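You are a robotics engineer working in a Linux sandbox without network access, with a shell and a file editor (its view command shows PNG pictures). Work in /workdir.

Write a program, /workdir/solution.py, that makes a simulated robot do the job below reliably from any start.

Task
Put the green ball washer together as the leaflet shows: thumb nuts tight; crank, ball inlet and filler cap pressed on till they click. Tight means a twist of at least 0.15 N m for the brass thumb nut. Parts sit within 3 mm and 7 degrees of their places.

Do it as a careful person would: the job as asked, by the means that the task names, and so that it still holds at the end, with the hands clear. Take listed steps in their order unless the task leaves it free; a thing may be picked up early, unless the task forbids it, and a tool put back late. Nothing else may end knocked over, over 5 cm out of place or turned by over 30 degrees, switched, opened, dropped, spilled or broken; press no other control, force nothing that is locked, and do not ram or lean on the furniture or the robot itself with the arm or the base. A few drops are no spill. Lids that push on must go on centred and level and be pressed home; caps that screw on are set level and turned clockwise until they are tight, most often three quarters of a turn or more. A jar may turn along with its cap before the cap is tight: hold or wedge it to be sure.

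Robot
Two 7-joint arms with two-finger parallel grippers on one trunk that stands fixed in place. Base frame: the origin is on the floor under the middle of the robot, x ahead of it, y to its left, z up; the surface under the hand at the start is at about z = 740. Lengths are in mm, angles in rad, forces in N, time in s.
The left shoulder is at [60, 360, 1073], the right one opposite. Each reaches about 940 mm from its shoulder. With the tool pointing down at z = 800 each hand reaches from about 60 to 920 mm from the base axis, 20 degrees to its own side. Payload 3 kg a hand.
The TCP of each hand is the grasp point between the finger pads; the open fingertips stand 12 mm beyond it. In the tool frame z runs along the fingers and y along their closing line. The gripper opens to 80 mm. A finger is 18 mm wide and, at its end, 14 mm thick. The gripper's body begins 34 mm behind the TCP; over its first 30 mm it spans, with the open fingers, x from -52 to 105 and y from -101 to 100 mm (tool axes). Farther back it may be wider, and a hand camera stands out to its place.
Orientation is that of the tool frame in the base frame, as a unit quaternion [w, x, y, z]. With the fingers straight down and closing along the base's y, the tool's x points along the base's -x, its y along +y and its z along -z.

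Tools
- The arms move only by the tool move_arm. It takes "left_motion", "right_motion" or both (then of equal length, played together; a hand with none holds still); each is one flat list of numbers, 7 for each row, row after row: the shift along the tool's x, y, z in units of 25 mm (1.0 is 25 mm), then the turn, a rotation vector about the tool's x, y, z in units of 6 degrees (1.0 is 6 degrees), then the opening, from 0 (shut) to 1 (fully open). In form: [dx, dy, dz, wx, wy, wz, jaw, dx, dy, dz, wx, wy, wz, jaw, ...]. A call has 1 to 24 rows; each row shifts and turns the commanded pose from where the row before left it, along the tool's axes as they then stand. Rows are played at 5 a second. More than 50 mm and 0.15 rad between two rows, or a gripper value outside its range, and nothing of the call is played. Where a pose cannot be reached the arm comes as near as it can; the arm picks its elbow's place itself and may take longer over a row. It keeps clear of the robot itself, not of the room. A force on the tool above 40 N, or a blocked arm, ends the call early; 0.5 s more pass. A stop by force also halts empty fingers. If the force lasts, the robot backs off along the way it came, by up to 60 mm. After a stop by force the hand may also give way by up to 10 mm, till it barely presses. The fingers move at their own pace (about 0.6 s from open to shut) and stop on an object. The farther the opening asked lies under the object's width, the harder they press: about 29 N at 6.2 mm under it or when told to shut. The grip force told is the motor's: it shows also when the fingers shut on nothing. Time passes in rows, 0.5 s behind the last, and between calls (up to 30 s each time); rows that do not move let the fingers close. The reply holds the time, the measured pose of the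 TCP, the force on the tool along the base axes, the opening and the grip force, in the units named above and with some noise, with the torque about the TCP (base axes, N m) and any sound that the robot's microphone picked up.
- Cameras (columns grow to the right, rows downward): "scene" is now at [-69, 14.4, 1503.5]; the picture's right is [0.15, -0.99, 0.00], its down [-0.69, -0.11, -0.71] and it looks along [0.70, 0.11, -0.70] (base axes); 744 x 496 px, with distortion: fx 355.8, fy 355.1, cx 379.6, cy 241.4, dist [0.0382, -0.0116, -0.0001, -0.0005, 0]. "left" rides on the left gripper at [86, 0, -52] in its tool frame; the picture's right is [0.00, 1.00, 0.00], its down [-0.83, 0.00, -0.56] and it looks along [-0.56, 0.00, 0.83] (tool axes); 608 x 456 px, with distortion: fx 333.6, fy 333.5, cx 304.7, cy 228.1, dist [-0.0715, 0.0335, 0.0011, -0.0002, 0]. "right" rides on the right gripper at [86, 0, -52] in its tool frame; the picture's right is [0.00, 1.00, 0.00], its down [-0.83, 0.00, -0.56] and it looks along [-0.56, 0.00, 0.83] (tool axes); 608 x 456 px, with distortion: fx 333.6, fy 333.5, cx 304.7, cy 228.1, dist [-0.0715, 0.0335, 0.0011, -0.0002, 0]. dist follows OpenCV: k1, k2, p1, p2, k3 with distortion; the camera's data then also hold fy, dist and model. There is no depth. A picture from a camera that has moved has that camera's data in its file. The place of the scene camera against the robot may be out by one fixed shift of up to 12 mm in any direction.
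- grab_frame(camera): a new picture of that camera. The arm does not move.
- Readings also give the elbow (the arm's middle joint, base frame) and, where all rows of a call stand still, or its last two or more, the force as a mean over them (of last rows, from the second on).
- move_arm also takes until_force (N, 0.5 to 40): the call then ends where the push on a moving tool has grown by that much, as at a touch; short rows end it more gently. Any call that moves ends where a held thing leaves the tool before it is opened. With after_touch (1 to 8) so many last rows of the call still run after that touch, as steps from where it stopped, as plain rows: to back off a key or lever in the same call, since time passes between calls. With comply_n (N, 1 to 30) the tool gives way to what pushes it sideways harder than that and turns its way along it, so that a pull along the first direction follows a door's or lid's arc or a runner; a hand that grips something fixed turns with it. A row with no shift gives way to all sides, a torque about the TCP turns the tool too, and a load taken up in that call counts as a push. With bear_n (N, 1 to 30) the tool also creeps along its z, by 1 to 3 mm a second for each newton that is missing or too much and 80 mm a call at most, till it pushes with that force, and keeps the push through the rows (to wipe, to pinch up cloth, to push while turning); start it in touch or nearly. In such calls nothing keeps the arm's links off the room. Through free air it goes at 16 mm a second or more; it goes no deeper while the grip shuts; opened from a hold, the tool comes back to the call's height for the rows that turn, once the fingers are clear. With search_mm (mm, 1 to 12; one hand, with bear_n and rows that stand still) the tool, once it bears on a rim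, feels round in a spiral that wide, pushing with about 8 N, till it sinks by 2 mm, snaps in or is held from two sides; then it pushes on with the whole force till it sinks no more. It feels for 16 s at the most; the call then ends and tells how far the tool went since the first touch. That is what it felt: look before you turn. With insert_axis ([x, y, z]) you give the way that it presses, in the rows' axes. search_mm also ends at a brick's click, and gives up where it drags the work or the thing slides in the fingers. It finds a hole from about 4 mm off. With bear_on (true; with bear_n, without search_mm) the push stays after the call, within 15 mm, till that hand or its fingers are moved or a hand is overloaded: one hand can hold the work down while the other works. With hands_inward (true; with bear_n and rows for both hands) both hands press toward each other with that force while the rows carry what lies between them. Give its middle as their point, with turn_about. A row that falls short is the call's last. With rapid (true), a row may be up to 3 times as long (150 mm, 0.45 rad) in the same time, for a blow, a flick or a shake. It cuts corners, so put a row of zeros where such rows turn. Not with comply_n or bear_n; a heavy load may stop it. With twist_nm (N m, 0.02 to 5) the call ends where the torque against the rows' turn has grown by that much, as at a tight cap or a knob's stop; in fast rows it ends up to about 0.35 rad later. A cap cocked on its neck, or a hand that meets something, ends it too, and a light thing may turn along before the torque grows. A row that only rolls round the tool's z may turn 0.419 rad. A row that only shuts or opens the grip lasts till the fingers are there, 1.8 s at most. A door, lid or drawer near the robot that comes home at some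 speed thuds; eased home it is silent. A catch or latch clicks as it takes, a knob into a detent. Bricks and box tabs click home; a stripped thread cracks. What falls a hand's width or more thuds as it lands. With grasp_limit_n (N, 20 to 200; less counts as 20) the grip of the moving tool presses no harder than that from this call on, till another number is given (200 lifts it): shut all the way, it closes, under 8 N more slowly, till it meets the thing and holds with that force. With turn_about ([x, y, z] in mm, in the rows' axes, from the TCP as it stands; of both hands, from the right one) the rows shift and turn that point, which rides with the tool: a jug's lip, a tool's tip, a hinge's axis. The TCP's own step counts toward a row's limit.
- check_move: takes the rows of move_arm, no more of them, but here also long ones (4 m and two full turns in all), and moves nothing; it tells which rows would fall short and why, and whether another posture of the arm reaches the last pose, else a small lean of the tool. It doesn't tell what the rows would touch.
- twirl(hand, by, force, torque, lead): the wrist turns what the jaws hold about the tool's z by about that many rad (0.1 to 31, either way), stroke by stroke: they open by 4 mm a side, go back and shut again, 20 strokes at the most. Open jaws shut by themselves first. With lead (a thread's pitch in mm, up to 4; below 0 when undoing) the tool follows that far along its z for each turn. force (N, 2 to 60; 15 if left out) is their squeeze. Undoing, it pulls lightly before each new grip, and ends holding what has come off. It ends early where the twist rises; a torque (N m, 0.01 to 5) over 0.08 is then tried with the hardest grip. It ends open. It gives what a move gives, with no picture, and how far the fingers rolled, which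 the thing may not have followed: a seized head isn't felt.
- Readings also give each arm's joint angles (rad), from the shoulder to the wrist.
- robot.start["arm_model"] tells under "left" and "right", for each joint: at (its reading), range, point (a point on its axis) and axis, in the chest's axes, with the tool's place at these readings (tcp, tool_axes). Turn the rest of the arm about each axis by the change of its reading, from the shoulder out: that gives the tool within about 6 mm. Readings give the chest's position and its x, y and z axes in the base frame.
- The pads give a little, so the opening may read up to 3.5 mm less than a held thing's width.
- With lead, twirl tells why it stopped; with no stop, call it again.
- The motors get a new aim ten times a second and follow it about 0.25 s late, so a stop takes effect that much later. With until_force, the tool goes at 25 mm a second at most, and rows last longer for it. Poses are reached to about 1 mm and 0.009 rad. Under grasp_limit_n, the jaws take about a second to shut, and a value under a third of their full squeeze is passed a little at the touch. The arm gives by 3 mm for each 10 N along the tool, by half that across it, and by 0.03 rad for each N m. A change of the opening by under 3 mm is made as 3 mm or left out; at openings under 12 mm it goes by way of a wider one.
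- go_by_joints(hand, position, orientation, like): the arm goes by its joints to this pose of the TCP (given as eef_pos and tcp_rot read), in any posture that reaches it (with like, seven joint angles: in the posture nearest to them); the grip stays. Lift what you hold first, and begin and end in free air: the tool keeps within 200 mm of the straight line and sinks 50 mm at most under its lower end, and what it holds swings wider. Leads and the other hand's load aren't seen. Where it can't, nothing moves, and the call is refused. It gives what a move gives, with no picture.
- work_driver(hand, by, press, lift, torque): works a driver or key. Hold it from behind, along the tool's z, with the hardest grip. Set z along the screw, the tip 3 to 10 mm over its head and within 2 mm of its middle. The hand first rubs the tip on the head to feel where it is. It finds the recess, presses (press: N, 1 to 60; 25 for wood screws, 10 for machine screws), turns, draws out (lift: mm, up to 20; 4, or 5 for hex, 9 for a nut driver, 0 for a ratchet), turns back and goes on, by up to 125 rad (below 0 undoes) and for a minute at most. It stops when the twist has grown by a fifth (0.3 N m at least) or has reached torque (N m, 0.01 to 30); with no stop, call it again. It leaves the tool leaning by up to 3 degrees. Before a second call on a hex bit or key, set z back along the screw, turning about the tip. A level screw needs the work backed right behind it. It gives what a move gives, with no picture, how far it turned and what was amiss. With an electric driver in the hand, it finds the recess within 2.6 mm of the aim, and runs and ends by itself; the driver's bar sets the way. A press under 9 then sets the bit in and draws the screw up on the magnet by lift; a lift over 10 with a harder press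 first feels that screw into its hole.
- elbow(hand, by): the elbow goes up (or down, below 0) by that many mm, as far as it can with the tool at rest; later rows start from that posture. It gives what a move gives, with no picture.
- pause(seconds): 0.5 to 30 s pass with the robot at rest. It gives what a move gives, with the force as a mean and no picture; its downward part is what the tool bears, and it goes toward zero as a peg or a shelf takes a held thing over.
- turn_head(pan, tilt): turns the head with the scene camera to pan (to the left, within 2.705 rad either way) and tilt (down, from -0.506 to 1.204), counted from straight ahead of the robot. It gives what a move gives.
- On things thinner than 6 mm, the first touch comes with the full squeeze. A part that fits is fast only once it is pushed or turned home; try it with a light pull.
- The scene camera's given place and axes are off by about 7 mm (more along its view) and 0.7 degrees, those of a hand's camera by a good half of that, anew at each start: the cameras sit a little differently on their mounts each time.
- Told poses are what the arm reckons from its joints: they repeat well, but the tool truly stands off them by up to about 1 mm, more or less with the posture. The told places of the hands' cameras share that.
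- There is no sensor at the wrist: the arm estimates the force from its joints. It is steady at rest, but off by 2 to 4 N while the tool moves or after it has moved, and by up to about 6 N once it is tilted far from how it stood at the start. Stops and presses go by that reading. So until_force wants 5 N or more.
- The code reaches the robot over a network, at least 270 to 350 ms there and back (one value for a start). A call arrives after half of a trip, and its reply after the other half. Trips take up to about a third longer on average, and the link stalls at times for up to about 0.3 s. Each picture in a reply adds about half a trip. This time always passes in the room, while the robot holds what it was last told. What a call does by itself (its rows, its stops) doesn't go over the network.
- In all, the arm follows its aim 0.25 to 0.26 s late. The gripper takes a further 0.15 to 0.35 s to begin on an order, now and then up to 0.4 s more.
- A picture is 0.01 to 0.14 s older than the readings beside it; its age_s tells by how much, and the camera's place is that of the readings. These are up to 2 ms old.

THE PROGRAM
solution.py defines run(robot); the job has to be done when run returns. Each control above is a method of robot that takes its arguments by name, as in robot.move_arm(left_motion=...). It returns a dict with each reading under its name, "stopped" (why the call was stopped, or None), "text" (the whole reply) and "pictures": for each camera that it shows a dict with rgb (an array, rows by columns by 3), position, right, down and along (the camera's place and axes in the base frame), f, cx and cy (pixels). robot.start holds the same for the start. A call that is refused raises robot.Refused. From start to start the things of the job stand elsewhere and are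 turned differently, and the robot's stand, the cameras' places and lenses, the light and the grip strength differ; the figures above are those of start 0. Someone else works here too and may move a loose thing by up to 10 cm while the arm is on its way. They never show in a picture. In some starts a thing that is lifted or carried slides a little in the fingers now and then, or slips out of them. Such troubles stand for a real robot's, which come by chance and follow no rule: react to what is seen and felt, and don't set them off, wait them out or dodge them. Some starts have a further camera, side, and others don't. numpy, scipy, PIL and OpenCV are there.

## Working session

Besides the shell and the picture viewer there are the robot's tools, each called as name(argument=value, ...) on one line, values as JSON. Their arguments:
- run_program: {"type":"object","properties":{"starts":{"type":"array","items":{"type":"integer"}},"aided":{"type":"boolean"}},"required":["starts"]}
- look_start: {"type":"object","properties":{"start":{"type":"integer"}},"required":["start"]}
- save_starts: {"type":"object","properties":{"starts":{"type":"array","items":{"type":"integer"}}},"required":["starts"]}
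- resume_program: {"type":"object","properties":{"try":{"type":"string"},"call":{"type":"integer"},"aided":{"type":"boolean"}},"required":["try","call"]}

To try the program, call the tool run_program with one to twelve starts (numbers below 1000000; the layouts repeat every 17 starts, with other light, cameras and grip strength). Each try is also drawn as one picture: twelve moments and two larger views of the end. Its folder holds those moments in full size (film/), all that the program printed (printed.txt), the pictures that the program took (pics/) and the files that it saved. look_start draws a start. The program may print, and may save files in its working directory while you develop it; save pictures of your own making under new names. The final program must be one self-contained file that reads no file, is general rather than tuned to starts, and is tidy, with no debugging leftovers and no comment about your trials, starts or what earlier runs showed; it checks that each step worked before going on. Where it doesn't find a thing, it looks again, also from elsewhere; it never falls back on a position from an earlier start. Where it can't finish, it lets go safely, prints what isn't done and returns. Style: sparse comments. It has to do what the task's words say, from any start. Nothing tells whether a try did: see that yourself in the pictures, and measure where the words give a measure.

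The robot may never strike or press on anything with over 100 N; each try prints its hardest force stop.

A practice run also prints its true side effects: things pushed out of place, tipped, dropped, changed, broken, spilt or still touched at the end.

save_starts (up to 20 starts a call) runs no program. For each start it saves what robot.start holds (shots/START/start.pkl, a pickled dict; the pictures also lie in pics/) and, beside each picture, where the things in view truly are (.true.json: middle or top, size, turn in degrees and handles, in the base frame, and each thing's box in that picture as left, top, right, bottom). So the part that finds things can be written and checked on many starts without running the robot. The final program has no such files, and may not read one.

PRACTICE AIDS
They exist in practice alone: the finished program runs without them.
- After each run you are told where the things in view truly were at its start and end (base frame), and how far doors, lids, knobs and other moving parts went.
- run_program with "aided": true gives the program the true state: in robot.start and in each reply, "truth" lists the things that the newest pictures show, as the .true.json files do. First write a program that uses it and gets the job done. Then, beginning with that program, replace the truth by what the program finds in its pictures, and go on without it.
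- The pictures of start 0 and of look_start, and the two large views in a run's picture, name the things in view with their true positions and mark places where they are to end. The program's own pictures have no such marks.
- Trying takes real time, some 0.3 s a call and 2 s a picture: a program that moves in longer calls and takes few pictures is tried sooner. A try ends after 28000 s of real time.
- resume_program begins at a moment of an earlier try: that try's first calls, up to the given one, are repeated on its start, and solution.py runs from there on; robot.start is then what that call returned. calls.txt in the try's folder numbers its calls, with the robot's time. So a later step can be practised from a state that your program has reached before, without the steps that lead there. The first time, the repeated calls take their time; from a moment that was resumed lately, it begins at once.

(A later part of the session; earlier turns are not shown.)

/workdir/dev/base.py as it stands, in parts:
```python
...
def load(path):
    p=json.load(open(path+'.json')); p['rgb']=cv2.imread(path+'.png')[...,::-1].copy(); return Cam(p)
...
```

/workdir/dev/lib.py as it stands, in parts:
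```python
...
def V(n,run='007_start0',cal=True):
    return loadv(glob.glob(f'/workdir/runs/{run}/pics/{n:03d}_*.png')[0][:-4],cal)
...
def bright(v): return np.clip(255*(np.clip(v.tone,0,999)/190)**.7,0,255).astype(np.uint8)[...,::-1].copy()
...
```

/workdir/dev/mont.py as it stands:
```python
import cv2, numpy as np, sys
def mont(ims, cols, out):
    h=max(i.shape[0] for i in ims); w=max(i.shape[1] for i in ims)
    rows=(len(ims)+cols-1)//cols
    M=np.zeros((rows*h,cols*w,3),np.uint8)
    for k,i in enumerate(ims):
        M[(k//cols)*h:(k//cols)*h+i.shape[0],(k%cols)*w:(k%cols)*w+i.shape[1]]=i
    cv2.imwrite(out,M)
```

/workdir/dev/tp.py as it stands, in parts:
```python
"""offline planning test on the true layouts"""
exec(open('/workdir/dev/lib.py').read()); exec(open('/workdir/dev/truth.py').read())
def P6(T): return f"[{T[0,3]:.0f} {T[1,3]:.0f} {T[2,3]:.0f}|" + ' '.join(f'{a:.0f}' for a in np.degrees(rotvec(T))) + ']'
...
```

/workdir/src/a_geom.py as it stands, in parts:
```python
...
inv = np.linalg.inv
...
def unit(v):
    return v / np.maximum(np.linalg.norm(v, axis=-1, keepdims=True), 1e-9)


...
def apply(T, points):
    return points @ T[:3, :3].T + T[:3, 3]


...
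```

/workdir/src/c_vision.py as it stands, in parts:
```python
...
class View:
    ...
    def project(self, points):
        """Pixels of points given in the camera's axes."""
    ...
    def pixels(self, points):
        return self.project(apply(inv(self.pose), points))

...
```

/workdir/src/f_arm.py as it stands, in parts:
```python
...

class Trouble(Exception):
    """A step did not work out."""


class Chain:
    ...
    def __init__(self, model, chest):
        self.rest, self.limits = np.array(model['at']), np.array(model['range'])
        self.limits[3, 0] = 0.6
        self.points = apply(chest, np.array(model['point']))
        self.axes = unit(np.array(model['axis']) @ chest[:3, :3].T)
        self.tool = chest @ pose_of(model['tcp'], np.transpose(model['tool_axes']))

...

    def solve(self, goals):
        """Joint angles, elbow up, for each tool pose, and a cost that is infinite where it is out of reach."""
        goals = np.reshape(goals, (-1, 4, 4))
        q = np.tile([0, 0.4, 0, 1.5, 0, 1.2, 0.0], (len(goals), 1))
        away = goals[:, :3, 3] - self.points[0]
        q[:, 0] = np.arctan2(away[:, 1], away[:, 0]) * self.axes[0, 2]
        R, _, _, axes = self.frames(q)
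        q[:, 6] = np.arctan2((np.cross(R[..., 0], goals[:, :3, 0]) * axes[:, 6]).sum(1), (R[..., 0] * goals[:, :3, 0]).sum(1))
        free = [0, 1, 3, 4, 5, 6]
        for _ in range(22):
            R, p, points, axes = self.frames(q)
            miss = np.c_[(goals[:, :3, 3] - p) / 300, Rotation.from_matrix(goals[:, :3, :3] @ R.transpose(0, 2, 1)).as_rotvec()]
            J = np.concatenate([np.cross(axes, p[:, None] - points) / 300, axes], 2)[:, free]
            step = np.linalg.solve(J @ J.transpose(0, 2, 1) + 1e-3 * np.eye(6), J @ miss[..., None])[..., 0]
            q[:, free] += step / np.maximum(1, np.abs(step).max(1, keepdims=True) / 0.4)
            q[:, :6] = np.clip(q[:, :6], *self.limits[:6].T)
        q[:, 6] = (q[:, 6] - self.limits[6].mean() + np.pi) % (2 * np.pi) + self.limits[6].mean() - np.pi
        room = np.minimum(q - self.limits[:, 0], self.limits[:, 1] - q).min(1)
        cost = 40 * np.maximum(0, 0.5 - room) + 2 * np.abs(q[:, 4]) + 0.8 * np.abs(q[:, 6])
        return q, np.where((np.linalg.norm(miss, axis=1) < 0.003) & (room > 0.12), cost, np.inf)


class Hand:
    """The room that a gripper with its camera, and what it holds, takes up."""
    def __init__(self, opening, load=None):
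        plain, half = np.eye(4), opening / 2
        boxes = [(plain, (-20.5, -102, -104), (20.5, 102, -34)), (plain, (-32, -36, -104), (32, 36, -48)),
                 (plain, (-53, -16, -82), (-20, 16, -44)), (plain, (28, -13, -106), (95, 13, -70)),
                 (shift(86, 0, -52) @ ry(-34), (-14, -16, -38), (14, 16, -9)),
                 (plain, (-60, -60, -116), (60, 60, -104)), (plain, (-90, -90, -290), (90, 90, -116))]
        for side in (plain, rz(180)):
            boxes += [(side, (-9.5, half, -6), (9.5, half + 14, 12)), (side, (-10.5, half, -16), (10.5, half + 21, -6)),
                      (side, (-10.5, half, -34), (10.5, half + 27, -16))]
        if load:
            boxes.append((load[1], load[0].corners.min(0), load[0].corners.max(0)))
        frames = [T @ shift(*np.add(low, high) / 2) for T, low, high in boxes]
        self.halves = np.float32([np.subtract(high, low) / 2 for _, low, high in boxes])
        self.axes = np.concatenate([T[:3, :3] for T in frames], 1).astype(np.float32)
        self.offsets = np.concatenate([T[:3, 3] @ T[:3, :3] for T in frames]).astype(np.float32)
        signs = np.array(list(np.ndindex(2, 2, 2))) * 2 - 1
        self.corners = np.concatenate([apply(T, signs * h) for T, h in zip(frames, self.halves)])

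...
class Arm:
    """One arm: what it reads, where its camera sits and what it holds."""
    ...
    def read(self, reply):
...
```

View /workdir/v/a.png

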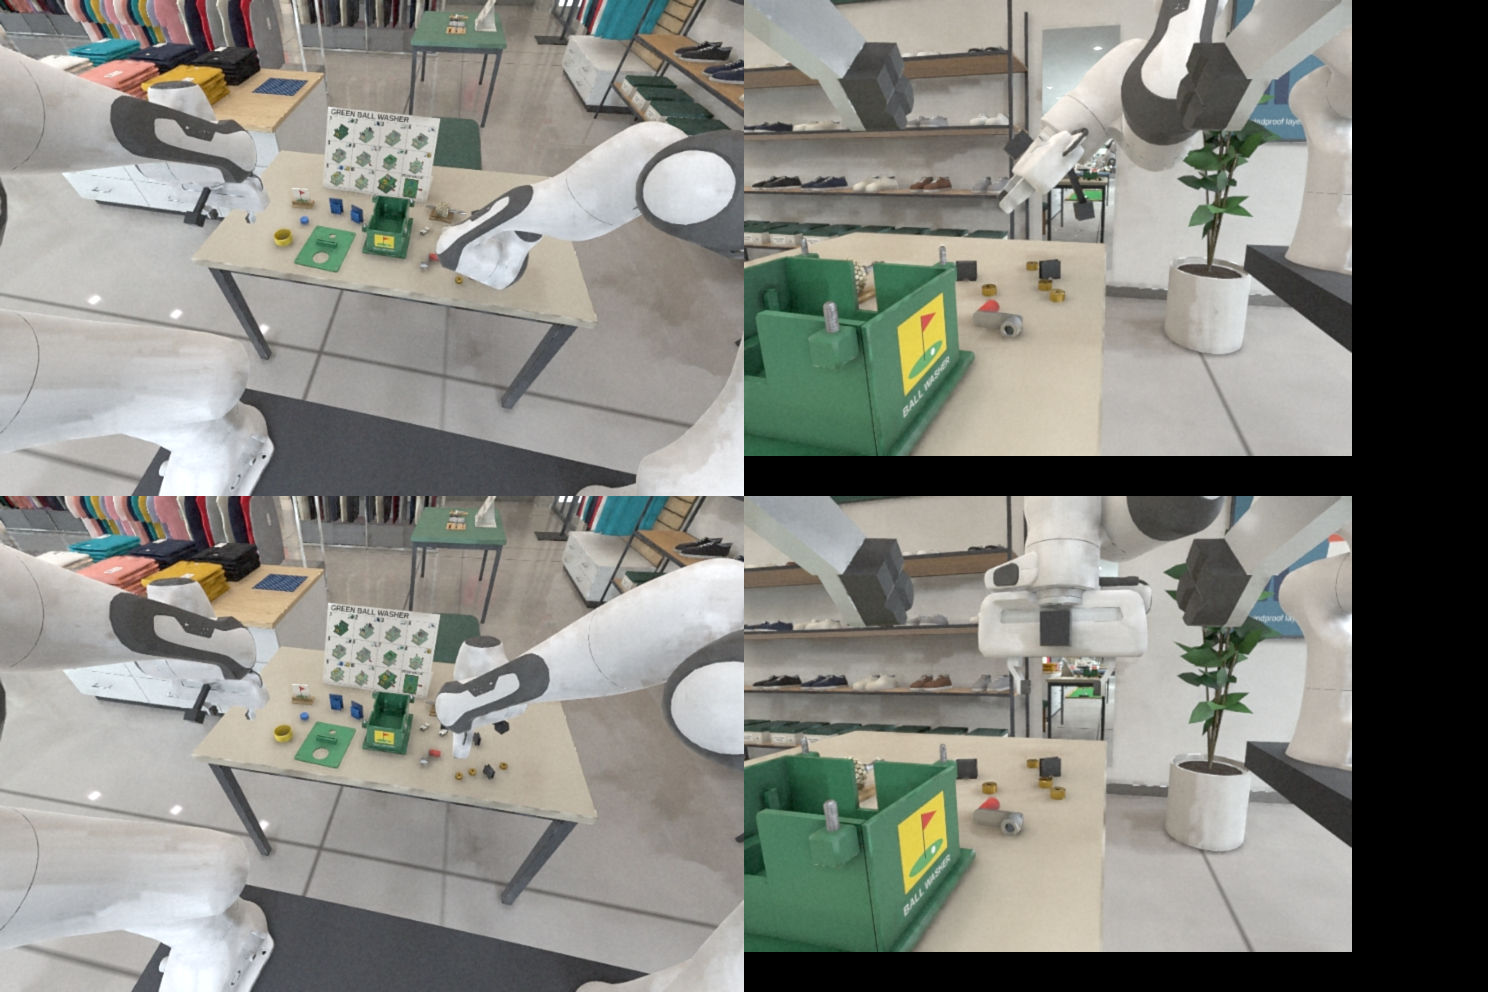

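```bash
cd /workdir; python3 - <<'E'
s=open('/workdir/src/f_arm.py').read()
s=s.replace("self.limits[3, 0] = 0.6","self.limits[3, 0] = 0.48")
s=s.replace("(plain, (-60, -60, -116), (60, 60, -104)), (plain, (-90, -90, -290), (90, 90, -116))]","(plain, (-46, -94, -160), (46, 94, -104))]")
s=s.replace('''    def solve(self, goals):''','''    def wrist(self, T):
        """Centres and radii of balls that enclose the wrist and the near end of the forearm."""
        along, neck = T[:3, 2], apply(T, -WRIST_BACK * Z)
        home = self.points[1] - neck
        inward = unit(home - along * (home @ along))
        knuckle, across = neck + WRIST_ASIDE * inward, np.cross(along, inward)
        forearm = unit(self.points[1] + 90 * Z - knuckle)
        centres = [neck + 20 * along, neck - 45 * along, neck + 44 * inward + 12 * along]
        centres += [knuckle + ahead * forearm + aside * across for ahead in (0, 80, 170) for aside in (-65, 0, 65)]
        return np.array(centres), 62.0

    def solve(self, goals):''')
s=s.replace('''class Trouble(Exception):''','''WRIST_BACK, WRIST_ASIDE = 207.0, 88.0


class Trouble(Exception):''')
open('/workdir/src/f_arm.py','w').write(s)
E
cat > /tmp/m.py <<'E'
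exec(open('/workdir/dev/lib.py').read())
class R: pass
r=R(); r.start=pickle.load(open('/workdir/shots/9/start.pkl','rb')); a=Arm(r,'right')
P=[np.array(eval(l[5:l.index(']] ')+2])) for l in open('/workdir/runs/012_start9/log.txt') if l.startswith('POSE')]
ims=[]
for T,ns in zip(P,((35,37),(43,45))):
  for n in ns:
    v=V(n,'012_start9',False); im=cv2.resize(bright(v),None,fx=2,fy=2,interpolation=cv2.INTER_CUBIC)
    C,rr=a.chain.wrist(T)
    for c in C:
        d=apply(inv(v.pose),c); cv2.circle(im,tuple((v.project(d)*2).astype(int)),int(2*rr*v.focal[0]/d[2]),(0,0,255),1)
    H=Hand(80)
    for k in range(0,len(H.corners),8): cv2.polylines(im,[cv2.convexHull((v.pixels(apply(T,H.corners[k:k+8]))*2).astype(np.int32))],True,(0,255,0),1)
    ims.append(im[300:800,750:1350] if v.hand=='scene' else im[::-1,::-1][0:500,400:1000])
mont(ims,2,'/workdir/v/a.png')
E
python3 /tmp/m.py
```

```text
(no output)
```

View /workdir/v/a.png

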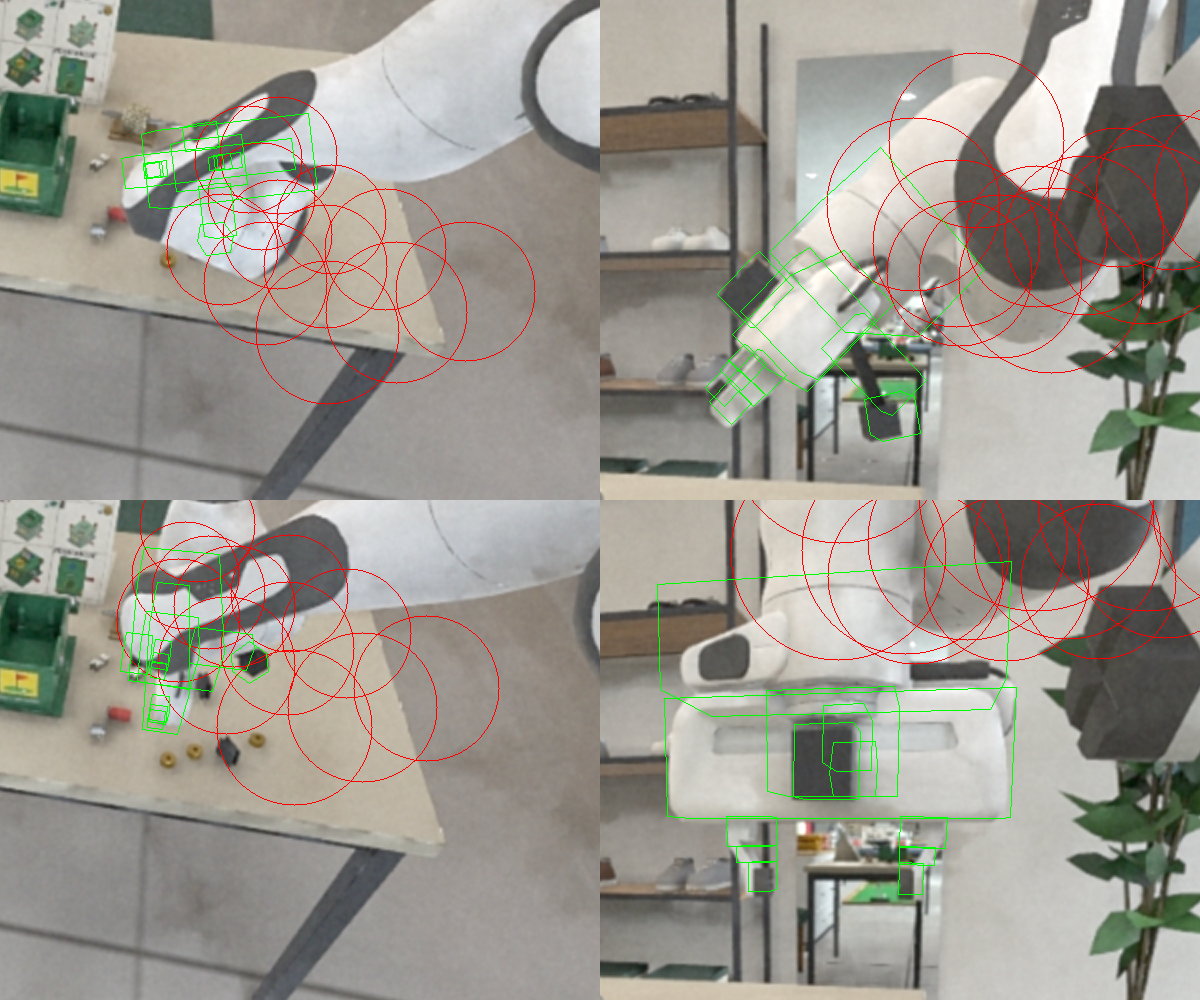

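```bash
cd /workdir; wc -l src/*.py dev/*.py; cat dev/build.py dev/harness.py
```

```text
   235 src/a_geom.py
   137 src/b_models.py
   216 src/c_vision.py
   106 src/d_kit.py
   176 src/e_find.py
   162 src/f_arm.py
   224 src/g_bench.py
    99 src/h_plan.py
   129 src/i_job.py
    39 dev/ba.py
    37 dev/base.py
     8 dev/build.py
    65 dev/dims.py
    15 dev/ex1.py
   100 dev/harness.py
    24 dev/kin.py
    28 dev/lib.py
     8 dev/mont.py
    49 dev/motion.py
    32 dev/show.py
    27 dev/t.py
    16 dev/t2.py
    25 dev/tools.py
    32 dev/tp.py
    11 dev/truth.py
    12 dev/x1.py
    29 dev/x2.py
    25 dev/x3.py
  2066 total
"""build.py [final] | [extra.py ...] [state.pkl]"""
import sys,glob,base64
src='\n\n'.join(open(f).read().strip('\n')+'\n' for f in sorted(glob.glob('/workdir/src/*.py')))
if sys.argv[1:]!=['final']:
    src+='\n\n'+open('/workdir/dev/harness.py').read()
    for a in sys.argv[1:]:
        src+='\n\n'+(f"STATE = {base64.b64encode(open(a,'rb').read())!r}\n" if a.endswith('.pkl') else open(a).read())
open('/workdir/solution.py','w').write(src); compile(src,'solution.py','exec'); print(len(src.split('\n')),'lines')
# ======== DEV HARNESS ========
import pickle, time, io, base64, sys, traceback, os
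np.set_printoptions(suppress=True, precision=2, linewidth=200)
KINDS = {k.name: k for k in list(globals().values()) if isinstance(k, Kind)}
PICS = []
_print = print
_log = open('log.txt', 'w')
def print(*a, file=None, **k):
    _print(*a, file=_log, flush=True, **k)
    if a and str(a[0]).startswith(('END', '!!', 'Not', 'Done')): _print(*a, **k)
VERBOSE = globals().get('VERBOSE', 1)
def P6(T): return f"[{T[0,3]:.1f} {T[1,3]:.1f} {T[2,3]:.1f} | " + ' '.join(f'{a:.1f}' for a in np.degrees(rotvec(T))) + ']'
class Spy:
    def __init__(s, robot, n=0):
        s.r = robot; s.start = robot.start; s.Refused = robot.Refused; s.n = n; s.t = 0; s.truth = robot.start.get('truth'); s.hard = 0
    def __getattr__(s, name):
        f = getattr(s.r, name)
        def call(**k):
            o = f(**k); s.n += 1
            s.t = o.get('t', s.t)
            if o.get('truth'): s.truth = o['truth']
            if name == 'grab_frame':
                o['pictures'][k['camera']]['no'] = s.n; PICS.append(s.n)
                if VERBOSE: print(f"  #{s.n} pic {k['camera']}")
            elif 'left_eef_pos' in o:
                h = k.get('hand') or ('left' if 'left_motion' in k else 'right')
                extra = {a: (round(b, 3) if isinstance(b, float) else b) for a, b in k.items() if 'motion' not in a and a not in ('hand', 'like', 'position', 'orientation')}
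                lines = [l for l in o['text'].split('\n') if not l.startswith(('t:', 'left_', 'right_', 'chest', 'head')) and 'joints allow' not in l and l.strip()]
                if VERBOSE or o['stopped'] or lines:
                    print(f"  #{s.n} {s.t:.0f}s {name[:4]} {h[0]} n{len(k.get(h + '_motion', [])) // 7} {o[h + '_eef_pos']} F{o[h + '_wrist_force']} o{o[h + '_opening']} g{o[h + '_finger_force']} q3 {o[h + '_joint angles'][2]:.1f}", extra or '', ' '.join(lines)[:330])
            return o
        return call
class Pk(pickle.Pickler):
    def persistent_id(s, o):
        if isinstance(o, Kind): return 'K' + o.name
        if isinstance(o, Spy): return 'robot'
        if isinstance(o, type) and o.__name__ in globals() and globals()[o.__name__] is o and o.__name__ not in ('Rotation',): return 'C' + o.__name__
def checkpoint(obj, spy, tag):
    b = io.BytesIO(); Pk(b).dump((spy.n, obj)); open(f'state_{spy.n:04d}_{tag}.pkl', 'wb').write(b.getvalue())
def restore(data, spy):
    class U(pickle.Unpickler):
        def persistent_load(s, i): return spy if i == 'robot' else KINDS[i[1:]] if i[0] == 'K' else globals()[i[1:]]
    n, obj = U(io.BytesIO(data)).load(); spy.n = n
    return obj
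_vinit = View.__init__
def _v(self, picture, level=740.0):
    _vinit(self, picture, level); self.no = picture.get('no', 0)
View.__init__ = _v
FITS = []
def note(view, thing, T, tag=''):
    FITS.append((view.no, thing.kind.name, T, tag, [(getattr(getattr(o, 'kind', None), 'name', 'finger'), B) for o, s, B in view.blockers if o is not thing]))
_fit_pose = fit_pose
def fit_pose(view, thing, T, *a, **k):
    R, share = _fit_pose(view, thing, T, *a, **k)
    note(view, thing, R, f'{share:.2f}')
    m = shift(*thing.kind.solid.middle)
    if VERBOSE: print(f"     fit {thing.kind.name} {P6(inv(T @ m) @ R @ m)} share {share:.2f} like {likeness(view, thing, thing.kind.solid, R):.2f}")
    return R, share
_spot = spot
def spot(sight, kind, allowed):
    r = _spot(sight, kind, allowed)
    if r[0] and r[1] + r[2] > 1.0:
        print(f"     spot {kind.name} {r[0].middle.round(1)} yaw {heading(r[0].pose):.0f} {r[1]:.2f}+{r[2]:.2f} vis {in_sight(sight.view, None, kind.solid, r[0].pose):.2f} range {np.linalg.norm(r[0].middle - sight.view.pose[:3, 3]):.0f}")
        note(sight.view, r[0], sight.view.local(r[0].pose), f'spot {r[1]:.2f}+{r[2]:.2f}')
    return r
_observe = Bench.observe
def _o(self, arm, *a, **k):
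    before = {t: t.middle for t in self.things}; t0 = time.process_time()
    r = _observe(self, arm, *a, **k)
    print(f"     observe {time.process_time() - t0:.1f}s", ' '.join(f"{t.kind.name.split()[-1][:4]}{np.linalg.norm(t.middle - before[t]):.1f}" if t in before else '+' + t.kind.name for t in r), ' '.join(f'LOST {t.kind.name} {p}' for t, p in before.items() if not any(u.kind is t.kind and np.linalg.norm(u.middle - p) < 6 for u in self.things)))
    return r
Bench.observe = _o
_cal = Bench.calibrate
_fit_edges = fit_edges
def fit_edges(sightings, slack, *a, **k):
    x, sh = _fit_edges(sightings, slack, *a, **k)
    if len(slack) >= 10: print('     joint', x[:10], np.round(sh, 2))
    return x, sh
def _c(self, arm):
    _cal(self, arm); print('CAL', arm.name, P6(arm.camera_error), 'tub', P6(self.tub.pose), 'leaflet', P6(self.leaflet.pose))
Bench.calibrate = _c
_plan_for = plan_for
def plan_for(bench, things, seat, *a, **k):
    t0 = time.process_time(); p = _plan_for(bench, things, seat, *a, **k)
    print(f'PLAN {seat.name} {time.process_time() - t0:.1f}s', p and f"cost {p.cost:.1f} {p.arm.name} w{p.grip.width} from {P6(p.start)} to {P6(p.stop)} direct {p.direct} tool {P6(p.start @ p.grip.pose @ DOWN)} -> {P6(p.stop @ p.grip.pose @ DOWN)}")
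    return p
_run = globals().get('run')
def run(robot):
    spy = Spy(robot); t0 = time.time(); c0 = time.process_time()
    try:
        if 'STATE' in globals():
            obj = restore(base64.b64decode(STATE), spy)
            for arm in getattr(obj, 'bench', obj).arms: arm.read(robot.start) if 'left_eef_pos' in robot.start else None
            resumed(obj, spy)
        else:
            globals().get('main', _run)(spy)
    except Exception:
        print('!!', traceback.format_exc()[-900:])
    pickle.dump((PICS, FITS), open('fits.pkl', 'wb'))
    print(f'END calls {spy.n} robot time {spy.t:.0f} real {time.time() - t0:.0f} cpu {time.process_time() - c0:.0f}')
```

```bash
cd /workdir; cat src/a_geom.py src/b_models.py src/d_kit.py
```

```text
"""Assembles the green ball washer with two arms and their hand cameras."""
from collections import namedtuple
from functools import cached_property, lru_cache

import cv2
import numpy as np
from scipy.optimize import least_squares
from scipy.spatial import Delaunay, cKDTree
from scipy.spatial.transform import Rotation

X, Y, Z = np.eye(3)
inv = np.linalg.inv
rad = np.radians


# ---------------------------------------------------------------- poses

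def unit(v):
    return v / np.maximum(np.linalg.norm(v, axis=-1, keepdims=True), 1e-9)


def shift(x=0.0, y=0.0, z=0.0):
    T = np.eye(4)
    T[:3, 3] = x, y, z
    return T


def turn(vector):
    T = np.eye(4)
    T[:3, :3] = cv2.Rodrigues(np.asarray(vector, float))[0]
    return T


def rx(deg):
    return turn(X * rad(deg))


def ry(deg):
    return turn(Y * rad(deg))


def rz(deg):
    return turn(Z * rad(deg))


def twist(v):
    """A small motion: three shifts in mm, then a rotation vector in degrees."""
    return shift(*v[:3]) @ turn(rad(v[3:6]))


def twists(*axes):
    """All small motions made of the values given for each of the six numbers, and their matrices."""
    v = np.stack(np.meshgrid(*axes, indexing='ij'), -1).reshape(-1, 6).astype(float)
    T = np.tile(np.eye(4), (len(v), 1, 1))
    T[:, :3, :3], T[:, :3, 3] = Rotation.from_rotvec(rad(v[:, 3:])).as_matrix(), v[:, :3]
    return v, T


def spread(most, step):
    return np.arange(-round(most / step), round(most / step) + 1) * step


def pose_of(position, axes):
    u, _, vt = np.linalg.svd(np.asarray(axes, float))
    T = shift(*position)
    T[:3, :3] = u @ vt
    return T


def distance(A, B):
    return np.linalg.norm(A[:3, 3] - B[:3, 3])


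def rotvec(T):
    return Rotation.from_matrix(T[:3, :3]).as_rotvec()


def angle(A, B):
    return np.degrees(np.linalg.norm(rotvec(inv(A) @ B)))


def apply(T, points):
    return points @ T[:3, :3].T + T[:3, 3]


def placed(T, position):
    T = T.copy()
    T[:3, 3] = position
    return T


def between(A, B, part):
    return placed(A @ turn(rotvec(inv(A) @ B) * part), A[:3, 3] + (B[:3, 3] - A[:3, 3]) * part)


def heading(T):
    return np.degrees(np.arctan2(T[1, 0] - T[0, 1], T[0, 0] + T[1, 1]))


DOWN = ry(180)
ALONG_X = np.array([[0, 0, 1, 0], [1, 0, 0, 0], [0, 1, 0, 0], [0, 0, 0, 1.0]])
ALONG_Y = np.array([[1, 0, 0, 0], [0, 0, 1, 0], [0, 1, 0, 0], [0, 0, 0, 1.0]])


# ---------------------------------------------------------------- solids

def arc(x, y, radius, start=0.0, stop=360.0, count=24, closed=False):
    a = rad(np.linspace(start, stop, count, endpoint=closed))
    return np.c_[x + radius * np.cos(a), y + radius * np.sin(a)]


class Solid:
    """A union of convex prisms, with points sampled on its edges and its skin."""

    def __init__(self, step=2.0, bevel=0.3):
        self.step, self.bevel = step, bevel
        self.hulls, self.bounds, self.colours, self.prints, self.lines, self.patches = ([] for _ in range(6))

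    def add_edge(self, T, a, b, n1, n2, radius, kind=0):
        count = max(1, round(np.linalg.norm(b - a) / self.step))
        points = apply(T, a + np.outer((np.arange(count) + 0.5) / count, b - a))
        rest = np.r_[(np.array([unit(b - a), n1, n2]) @ T[:3, :3].T).ravel(), radius, kind]
        self.lines.append(np.c_[points, np.tile(rest, (count, 1))])

    def prism(self, outline, low, high, colour, T=np.eye(4), bevel=None, edges=True):
        bevel = self.bevel if bevel is None else bevel
        a = np.c_[np.array(outline, float), np.zeros(len(outline))]
        if np.cross(a, np.roll(a, -1, 0))[:, 2].sum() < 0:
            a = a[::-1]
        b = np.roll(a, -1, 0)
        out = unit(np.cross(b - a, Z))
        normals = np.r_[out, [Z, -Z]] @ T[:3, :3].T
        offsets = np.r_[(out * a).sum(1), high, -low] + normals @ T[:3, 3]
        self.hulls.append((normals, offsets))
        self.bounds.append(apply(T, np.r_[a + low * Z, a + high * Z]))
        self.colours.append(colour)
        levels = np.linspace(low, high, max(2, round((high - low) / self.step)) * 2 + 1)[1::2]
        for i in range(len(a)):
            count = max(1, round(np.linalg.norm(b[i] - a[i]) / self.step))
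            row = a[i] + np.outer((np.arange(count) + 0.5) / count, b[i] - a[i])
            self.add_skin(T, (row[:, None] + levels[:, None] * Z).reshape(-1, 3), out[i], colour)
            if edges:
                self.add_edge(T, a[i] + high * Z, b[i] + high * Z, out[i], Z, bevel)
                self.add_edge(T, a[i] + low * Z, b[i] + low * Z, out[i], -Z, bevel)
                smooth = out[i] @ out[i - 1] > 0.9
                self.add_edge(T, a[i] + low * Z, a[i] + high * Z, out[i - 1], out[i], bevel, kind=smooth)
        axes = [np.linspace(p, q, max(1, round((q - p) / self.step)) * 2 + 1)[1::2]
                for p, q in zip(a.min(0), a.max(0))]
        grid = np.stack(np.meshgrid(*axes), -1).reshape(-1, 3)
        grid = grid[(grid @ out.T < (out * a).sum(1)).all(1)]
        self.add_skin(T, grid + high * Z, Z, colour)
        self.add_skin(T, grid + low * Z, -Z, colour)

    def add_skin(self, T, points, normal, colour):
        self.patches.append(np.c_[apply(T, points), np.tile(np.r_[T[:3, :3] @ normal, colour], (len(points), 1))])

    def box(self, x0, x1, y0, y1, z0, z1, colour, **how):
        self.prism([(x0, y0), (x1, y0), (x1, y1), (x0, y1)], z0, z1, colour, **how)

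    def rod(self, x, y, radius, low, high, colour, **how):
        self.prism(arc(x, y, radius * 1.003, count=28), low, high, colour, **how)

    def tube(self, inner, outer, low, high, colour):
        a, b = arc(0, 0, inner * 1.002, count=32), arc(0, 0, outer * 1.002, count=32)
        for i in range(32):
            self.prism([a[i], b[i], b[i - 1], a[i - 1]], low, high, colour, edges=False)
            for ring, sign in ((a, -1), (b, 1)):
                p, q, r = np.c_[ring[[i - 2, i - 1, i]], np.zeros(3)]
                before, out = sign * unit(p + q), sign * unit(q + r)
                self.add_edge(np.eye(4), q + high * Z, r + high * Z, out, Z, self.bevel)
                self.add_edge(np.eye(4), q + low * Z, r + low * Z, out, -Z, self.bevel)
                if sign > 0:
                    self.add_edge(np.eye(4), q + low * Z, q + high * Z, before, out, self.bevel, kind=1)

    def mark(self, outline, level, T=np.eye(4), side=1, colour=None):
        """An outline on a flat face: the rim of a hole or the border of a print."""
        a = np.c_[np.array(outline, float), np.full(len(outline), level)]
        for p, q in zip(a, np.roll(a, -1, 0)):
            self.add_edge(T, p, q, side * Z, side * Z, 0.0, kind=2)
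        if colour:
            self.prints.append((apply(T, a), side * T[:3, 2], colour))

    def depth(self, points):
        """About how far points lie outside the solid; negative inside."""
        return np.maximum.reduceat(points @ self.normals.T - self.offsets, self.first, axis=1).min(1)

    def finish(self):
        self.normals = np.concatenate([h[0] for h in self.hulls]).astype(np.float32)
        self.offsets = np.concatenate([h[1] for h in self.hulls]).astype(np.float32)
        self.first = np.cumsum([0] + [len(h[1]) for h in self.hulls[:-1]])
        self.corners = np.concatenate(self.bounds)
        self.cuts = np.cumsum([len(b) for b in self.bounds])[:-1]
        self.middle = (self.corners.min(0) + self.corners.max(0)) / 2
        self.radius = np.linalg.norm(self.corners - self.middle, axis=1).max()
        e = np.concatenate(self.lines or [np.zeros((0, 14))])
        p, n1, n2 = e[:, :3], e[:, 6:9], e[:, 9:12]
        free = self.depth(p + 0.02 * (n1 + n2)) > 0
        for a, b in ((n1, n2), (n2, n1)):
            free &= self.depth(p + 0.02 * a - 0.1 * unit(b - a * (a * b).sum(1, keepdims=True))) > 0
        self.edges = e[free | (e[:, 13] == 2)]
        skin = np.concatenate(self.patches)
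        self.skin = skin[self.depth(skin[:, :3] + 0.1 * skin[:, 3:6]) > 0]
        cloud = np.r_[self.edges[:, :3], self.skin[:, :3]]
        self.cloud = cloud[np.unique(np.floor(cloud / 3.5), axis=0, return_index=True)[1]].astype(np.float32)
        return self

    def hides(self, eye, points):
        """Which points the solid covers as seen from the eye."""
        near = (self.normals @ eye - self.offsets).astype(np.float32)
        rate = (points - eye).astype(np.float32) @ self.normals.T
        rate[np.abs(rate) < 1e-6] = 1e-6
        at = -near / rate
        enter = np.maximum.reduceat(np.where(rate < 0, at, 0), self.first, axis=1)
        leave = np.minimum.reduceat(np.where(rate > 0, at, 1), self.first, axis=1)
        return (enter < leave).any(1)

    def seen_edges(self, eye):
        """Visible edge points, their directions, and which of them are outlines rather than creases."""
        e = self.edges
        f1, f2 = (((eye - e[:, :3]) * e[:, k:k + 3]).sum(1) > 0 for k in (6, 9))
        rim = f1 != f2
        keep = rim | (f1 & (e[:, 13] != 1))
        e, rim = e[keep], rim[keep]
        p, along, n1, n2, radius = e[:, :3], e[:, 3:6], e[:, 6:9], e[:, 9:12], e[:, 12:13]
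        side = unit(np.cross(along, eye - p))
        out = np.where(rim[:, None], side * np.sign((side * (n1 + n2)).sum(1, keepdims=True)), unit(n1 + n2))
        free = ~self.hides(eye, p + 0.1 * out + 0.3 * unit(eye - p))
        p = p + radius * (out - (n1 + n2) / (1 + (n1 * n2).sum(1, keepdims=True)))
        return p[free], along[free], (rim | (e[:, 13] == 2))[free]

    def seen_skin(self, eye, most=400):
        s = self.skin[(unit(eye - self.skin[:, :3]) * self.skin[:, 3:6]).sum(1) > 0.15]
        s = s[np.linspace(0, len(s) - 1, min(most, len(s))).astype(int)]
        return s[~self.hides(eye, s[:, :3] + 0.2 * s[:, 3:6])]

# ---------------------------------------------------------------- shapes, in mm: x away from the robot, y left, z up

TABLE, GREEN, BLUE, YELLOW, RED, BLACK, PALE, WOOD = range(8)


def make_tub():
    s = Solid(4.0, 0.2)
    s.box(-97.8, 97.8, -71.5, 71.5, 0, 8.5, GREEN, bevel=2)
    for a in (1, -1):
        s.box(a * 85, a * 90, -55, 55, 8.5, 99, GREEN, bevel=1)
        s.box(a * 70, a * 85, -30, 30, 8.5, 37.2, GREEN, bevel=1.5)
        wall = sorted((a * 50, a * 55))
        s.box(-12.2, 12.2, *wall, 8.5, 51, GREEN)
        for b in (1, -1):
            s.prism([(b * 12.2, 8.5), (b * 85, 8.5), (b * 85, 99), (b * 14.2, 99), (b * 12.2, 97)], *wall, GREEN, ALONG_Y)
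            s.box(b * 66, b * 84, a * 55, a * 72, 83, 97.5, GREEN, bevel=1.5)
            s.rod(b * 75, a * 63, 3, 97.5, 116, PALE, bevel=1)
            s.box(a * 76.6, a * 85, b * 25.7, b * 30, 37.2, 75, GREEN)
            s.box(a * 76.6, a * 78.6, b * 20.7, b * 25.7, 37.2, 75, GREEN)
    s.mark([(-30.3, 35), (30.3, 35), (30.3, 86), (-30.3, 86)], -90.2, ALONG_X, side=-1, colour=YELLOW)
    return s.finish()


def make_bearing(height, colour, level):
    s = Solid(1.5, 0.3)
    groove = arc(0, 0, 5.6, 0, 180, 7, closed=True)
    for (x0, z0), (x1, z1) in zip(groove, groove[1:]):
        s.prism([(x0, level(z0)), (x1, level(z1)), (x1, level(height)), (x0, level(height))], -6.9, 6.9, colour, ALONG_Y)
    for a in (1, -1):
        s.box(a * 5.6, a * 11.5, -6.9, 6.9, 0, height, colour)
        for b in (1, -1):
            s.box(a * 11.5, a * 16.8, b * 3.1, b * 6.9, 0, height, colour)
    return s.finish()


def make_pad():
    s = Solid(2.0, 0.4)
    s.box(-2, 2, -25, 25, 0, 60, BLUE)
    s.box(-16, -2, -18.3, 18.3, 1.2, 45.4, BLUE, bevel=1)
    return s.finish()


def make_roller():
    s = Solid(2.0, 0.3)
    for low, high in ((-81.5, -22), (22, 61)):
        s.rod(0, 0, 5, low, high, PALE, T=ALONG_Y)
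    for y in (42.3, -42.3, -66.3):
        s.rod(0, 0, 8, y - 2.1, y + 2.1, PALE, T=ALONG_Y)
    s.rod(0, 0, 26, -22, 22, PALE, T=ALONG_Y, bevel=1.5)
    return s.finish()


def make_crank():
    s = Solid(1.5, 0.5)
    s.rod(0, 0, 10, -16, 0, PALE, T=ALONG_Y)
    plate = np.r_[arc(6, 5.6, 4, 0, 90, 5, True), arc(-6, 5.6, 4, 90, 180, 5, True), arc(0, -42, 10, 180, 360, 13, True)]
    s.prism(plate, -20.4, -16, PALE, ALONG_Y)
    s.rod(0, -42, 8.3, -24.4, -20.4, RED, T=ALONG_Y, edges=False)
    s.rod(0, -42, 9.7, -54.3, -24.4, RED, T=ALONG_Y, bevel=1.6)
    s.mark(arc(0, 0, 5.25), 0, ALONG_Y)
    return s.finish()


def make_lid():
    s = Solid(3.0, 0.5)
    corners = ((1, 1, 0), (-1, 1, 90), (-1, -1, 180), (1, -1, 270))
    s.prism(np.concatenate([arc(a * 83, b * 66, 8, t, t + 90, 5, True) for a, b, t in corners]), 0, 5, GREEN)
    s.box(-1, 13, -35.3, 35.3, 5, 25, GREEN)
    s.mark([(3.6, -30.5), (8.3, -30.5), (8.3, 30.5), (3.6, 30.5)], 25)
    s.mark(arc(-47, 0, 25.3, count=48), 5)
    s.mark(arc(55, 0, 10.7), 5)
    for a, b, _ in corners:
        s.mark(arc(a * 75, b * 63, 3.6, count=12), 5)
    return s.finish()


def make_nut():
    s = Solid(1.5, 0.6)
    s.rod(0, 0, 11, 0, 12, YELLOW)
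    s.mark(arc(0, 0, 3.5, count=14), 12)
    s.mark(arc(0, 0, 3.5, count=14), 0, side=-1)
    return s.finish()


def make_inlet():
    s = Solid(3.0, 0.5)
    s.tube(26.3, 29, 7, 31, YELLOW)
    s.tube(22, 24.8, 0, 7, YELLOW)
    return s.finish()


def make_cap():
    s = Solid(1.5, 0.8)
    s.rod(0, 0, 15, 7, 20, BLUE)
    s.rod(0, 0, 10, 0, 7, BLUE)
    return s.finish()


def make_sign():
    s = Solid(2.0, 0.4)
    s.box(-2, 2, -30, 30, 0, 70, PALE)
    s.mark([(3.5, 44.4), (-18.1, 54), (3.5, 63.4)], -2.1, ALONG_X, side=-1, colour=RED)
    return s.finish()


def make_rest(colour, *boxes):
    s = Solid(4.0)
    for box in boxes:
        s.box(*box, colour, edges=False)
    return s.finish()


def make_leaflet(height):
    s = Solid(12.0)
    s.box(0, 4, -218, 218, 0, height, PALE, T=ry(28), edges=False)
    return s.finish()


def make_finger():
    """What a finger may hide, with y counted from its pad's face."""
    s = Solid(8.0)
    s.box(-10.8, 10.8, -0.5, 15, -6.3, 10.3, BLACK, edges=False)
    s.prism([(7, -5), (16, -5), (30, -22), (30, -36), (8, -36)], -11.5, 11.5, BLACK, ALONG_X, edges=False)
    return s.finish()


def make_finger_marks():
    """The sharp edges of the open fingers' dark pads, as the hand's camera sees them."""
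    s = Solid(0.7)
    s.box(-1, 1, -1, 1, 200, 201, BLACK, edges=False)
    for side in (1, -1):
        for a, b in (((-9.6, 43, -5), (-9.6, 47.5, -5)), ((9.6, 42.5, 9), (9.6, 47.5, 9)),
                     ((9.6, 48.85, -3), (9.6, 48.85, 7)), ((-7.6, 48.85, -5), (7.6, 48.85, -5))):
            s.add_edge(np.eye(4), np.multiply(a, (1, side, 1)), np.multiply(b, (1, side, 1)), X, X, 0.0, kind=2)
    return s.finish()


# ---------------------------------------------------------------- the kit

UPRIGHT = np.eye(4)
HALF_TURN = (UPRIGHT, rz(180))
ROUND = tuple(rz(yaw) for yaw in range(0, 360, 15))


class Kind:
    """A sort of part: its shape, the colour it is sought by, how it may lie and how it is held.

    stands are (pose on the table, span of headings that look different, what it rests in);
    alike are the turns that leave it looking the same.
    """

    def __init__(self, name, solid, count=0, key=None, stands=(), grips=(), alike=(UPRIGHT,)):
        self.name, self.solid, self.count, self.key = name, solid, count, key
        self.stands, self.grips, self.alike = stands, grips, alike

    def spins(self, pose):
        """Whether its heading shows when it lies like that."""
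        return self.alike is not ROUND or abs(pose[2, 2]) < 0.9

    def nearest(self, pose, other):
        """Of the poses that look the same as this one, the one nearest to the other."""
        return min((pose @ T for T in self.alike), key=lambda T: angle(T, other))


class Thing:
    """A thing on the table; its state is 'fixed', 'loose', 'held' or 'seated'."""

    def __init__(self, kind, pose, state, rest=None):
        self.kind, self.pose, self.state, self.rest = kind, pose, state, rest
        self.range = np.inf

    @property
    def middle(self):
        return apply(self.pose, self.kind.solid.middle)


class Grip:
    """The tool's pose on a part, the width between the fingers, and how much the grip is shunned."""

    def __init__(self, pose, width, cost=0.0):
        self.pose, self.width, self.cost = pose, width, cost


class Seat:
    """A part's place on the tub.

    entry is how high above it the part first meets the washer, drop how far it may be left
    to slide by itself, press the push that it may need to click.
    """

    def __init__(self, name, kind, pose, entry, drop=0.0, press=0.0):
        self.name, self.kind, self.pose, self.entry, self.drop, self.press = name, kind, pose, entry, drop, press
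        self.thing = None
        self.done = False


def from_above(floor, width, yaws, tilts=spread(30, 10), x=0.0, cost=0.0):
    """Grips whose fingertips reach down to a height on the part."""
    return [Grip(shift(x, 0, floor + 12 * np.cos(rad(tilt)) + 9.5 * abs(np.sin(rad(tilt)))) @ rz(yaw) @ ry(-tilt) @ DOWN,
                 width, cost + abs(tilt) / 10) for yaw in yaws for tilt in tilts]


CRADLE = Kind('cradle', make_rest(WOOD, (-33, 33, -41, 41, 0, 5), (15, 23, -41, 41, 5, 11), (-23, -15, -41, 41, 5, 11)))
STAND = Kind('stand', make_rest(WOOD, (-20, 20, -40, 40, 0, 5), (2.5, 9, -40, 40, 5, 22), (-9, -2.5, -40, 40, 5, 22)))
TUB = Kind('tub', make_tub())
LEAFLET = Kind('leaflet', make_leaflet(310))
PAD = Kind('brush pad', make_pad(), 2, BLUE, [(UPRIGHT, 360, None)],
           from_above(46, 50, (0, 180), spread(40, 10)) + from_above(47, 4, (90, -90), cost=4))
LOWER = Kind('lower bearing', make_bearing(16, PALE, lambda z: 16 - z), 2, PALE, [(UPRIGHT, 180, None)],
             from_above(5, 13.8, [0]) + from_above(3, 33.6, [90]) + from_above(8, 33.6, [90], spread(30, 5), cost=5)
             + from_above(5, 36, (68, 112), cost=10), HALF_TURN)
UPPER = Kind('upper bearing', make_bearing(31, BLACK, lambda z: z), 2, BLACK, [(UPRIGHT, 180, None)],
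             from_above(15, 13.8, [0], spread(40, 10)) + from_above(17, 33.6, [90]) + from_above(17, 36, (68, 112), cost=10),
             HALF_TURN)
ROLLER = Kind('roller', make_roller(), 1, PALE, [(shift(z=32), 360, CRADLE)],
              [Grip(rz(yaw) @ shift(z=18.5) @ DOWN, 44) for yaw in (0, 180)], tuple(ry(spin) for spin in range(0, 360, 10)))
CRANK = Kind('crank', make_crank(), 1, RED, [(shift(z=10) @ ry(-90), 360, None)])
LID = Kind('lid', make_lid(), 1, GREEN, [(UPRIGHT, 360, None)],
           from_above(8, 70.6, (0, 180), spread(10, 10), x=6) + from_above(8, 14, (90, -90), [0], x=6))
NUT = Kind('thumb nut', make_nut(), 4, YELLOW, [(UPRIGHT, 0, None)], from_above(3, 22, [0], spread(24, 8)), ROUND)
INLET = Kind('ball inlet', make_inlet(), 1, YELLOW, [(UPRIGHT, 0, None)], from_above(12, 58, [0], spread(20, 10)), ROUND)
CAP = Kind('filler cap', make_cap(), 1, BLUE, [(UPRIGHT, 0, None)], from_above(10, 30, [0]), ROUND)
SIGN = Kind('sign', make_sign(), 1, WOOD, [(shift(z=5), 360, STAND)],
            from_above(50, 60, (0, 180), spread(40, 10)) + from_above(50, 4, (90, -90), cost=4))
PARTS = (LID, ROLLER, SIGN, CRANK, INLET, PAD, CAP, NUT, UPPER, LOWER)
FINGER, FINGER_MARKS = make_finger(), make_finger_marks()


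def leaflet_steps():
    """The seats, step by step as the leaflet has them."""
    sides = (('right', -1), ('left', 1))
    return [
        [Seat(f'{end} brush pad', PAD, rz(yaw) @ shift(82, 0, 37.2), 62, drop=24) for end, yaw in (('far', 0), ('near', 180))],
        [Seat(f'{side} lower bearing', LOWER, shift(0, 52.5 * y, 51), 48, drop=16) for side, y in sides],
        [Seat('roller', ROLLER, shift(z=67), 38, drop=4)],
        [Seat(f'{side} upper bearing', UPPER, shift(0, 52.5 * y, 67), 32, drop=10) for side, y in sides],
        [Seat('crank', CRANK, shift(0, -68.4, 67), 14, press=30)],
        [Seat('lid', LID, shift(z=99), 17)],
        [Seat(f'{end} {side} thumb nut', NUT, shift(75 * x, 63 * y, 104), 12)
         for end, x in (('near', -1), ('far', 1)) for side, y in (sides if x < 0 else sides[::-1])],
        [Seat('filler cap', CAP, shift(55, 0, 97), 7, press=30), Seat('ball inlet', INLET, shift(-47, 0, 97), 7, press=30)],
        [Seat('sign', SIGN, shift(5.95, 0, 104), 20)],
    ]
```

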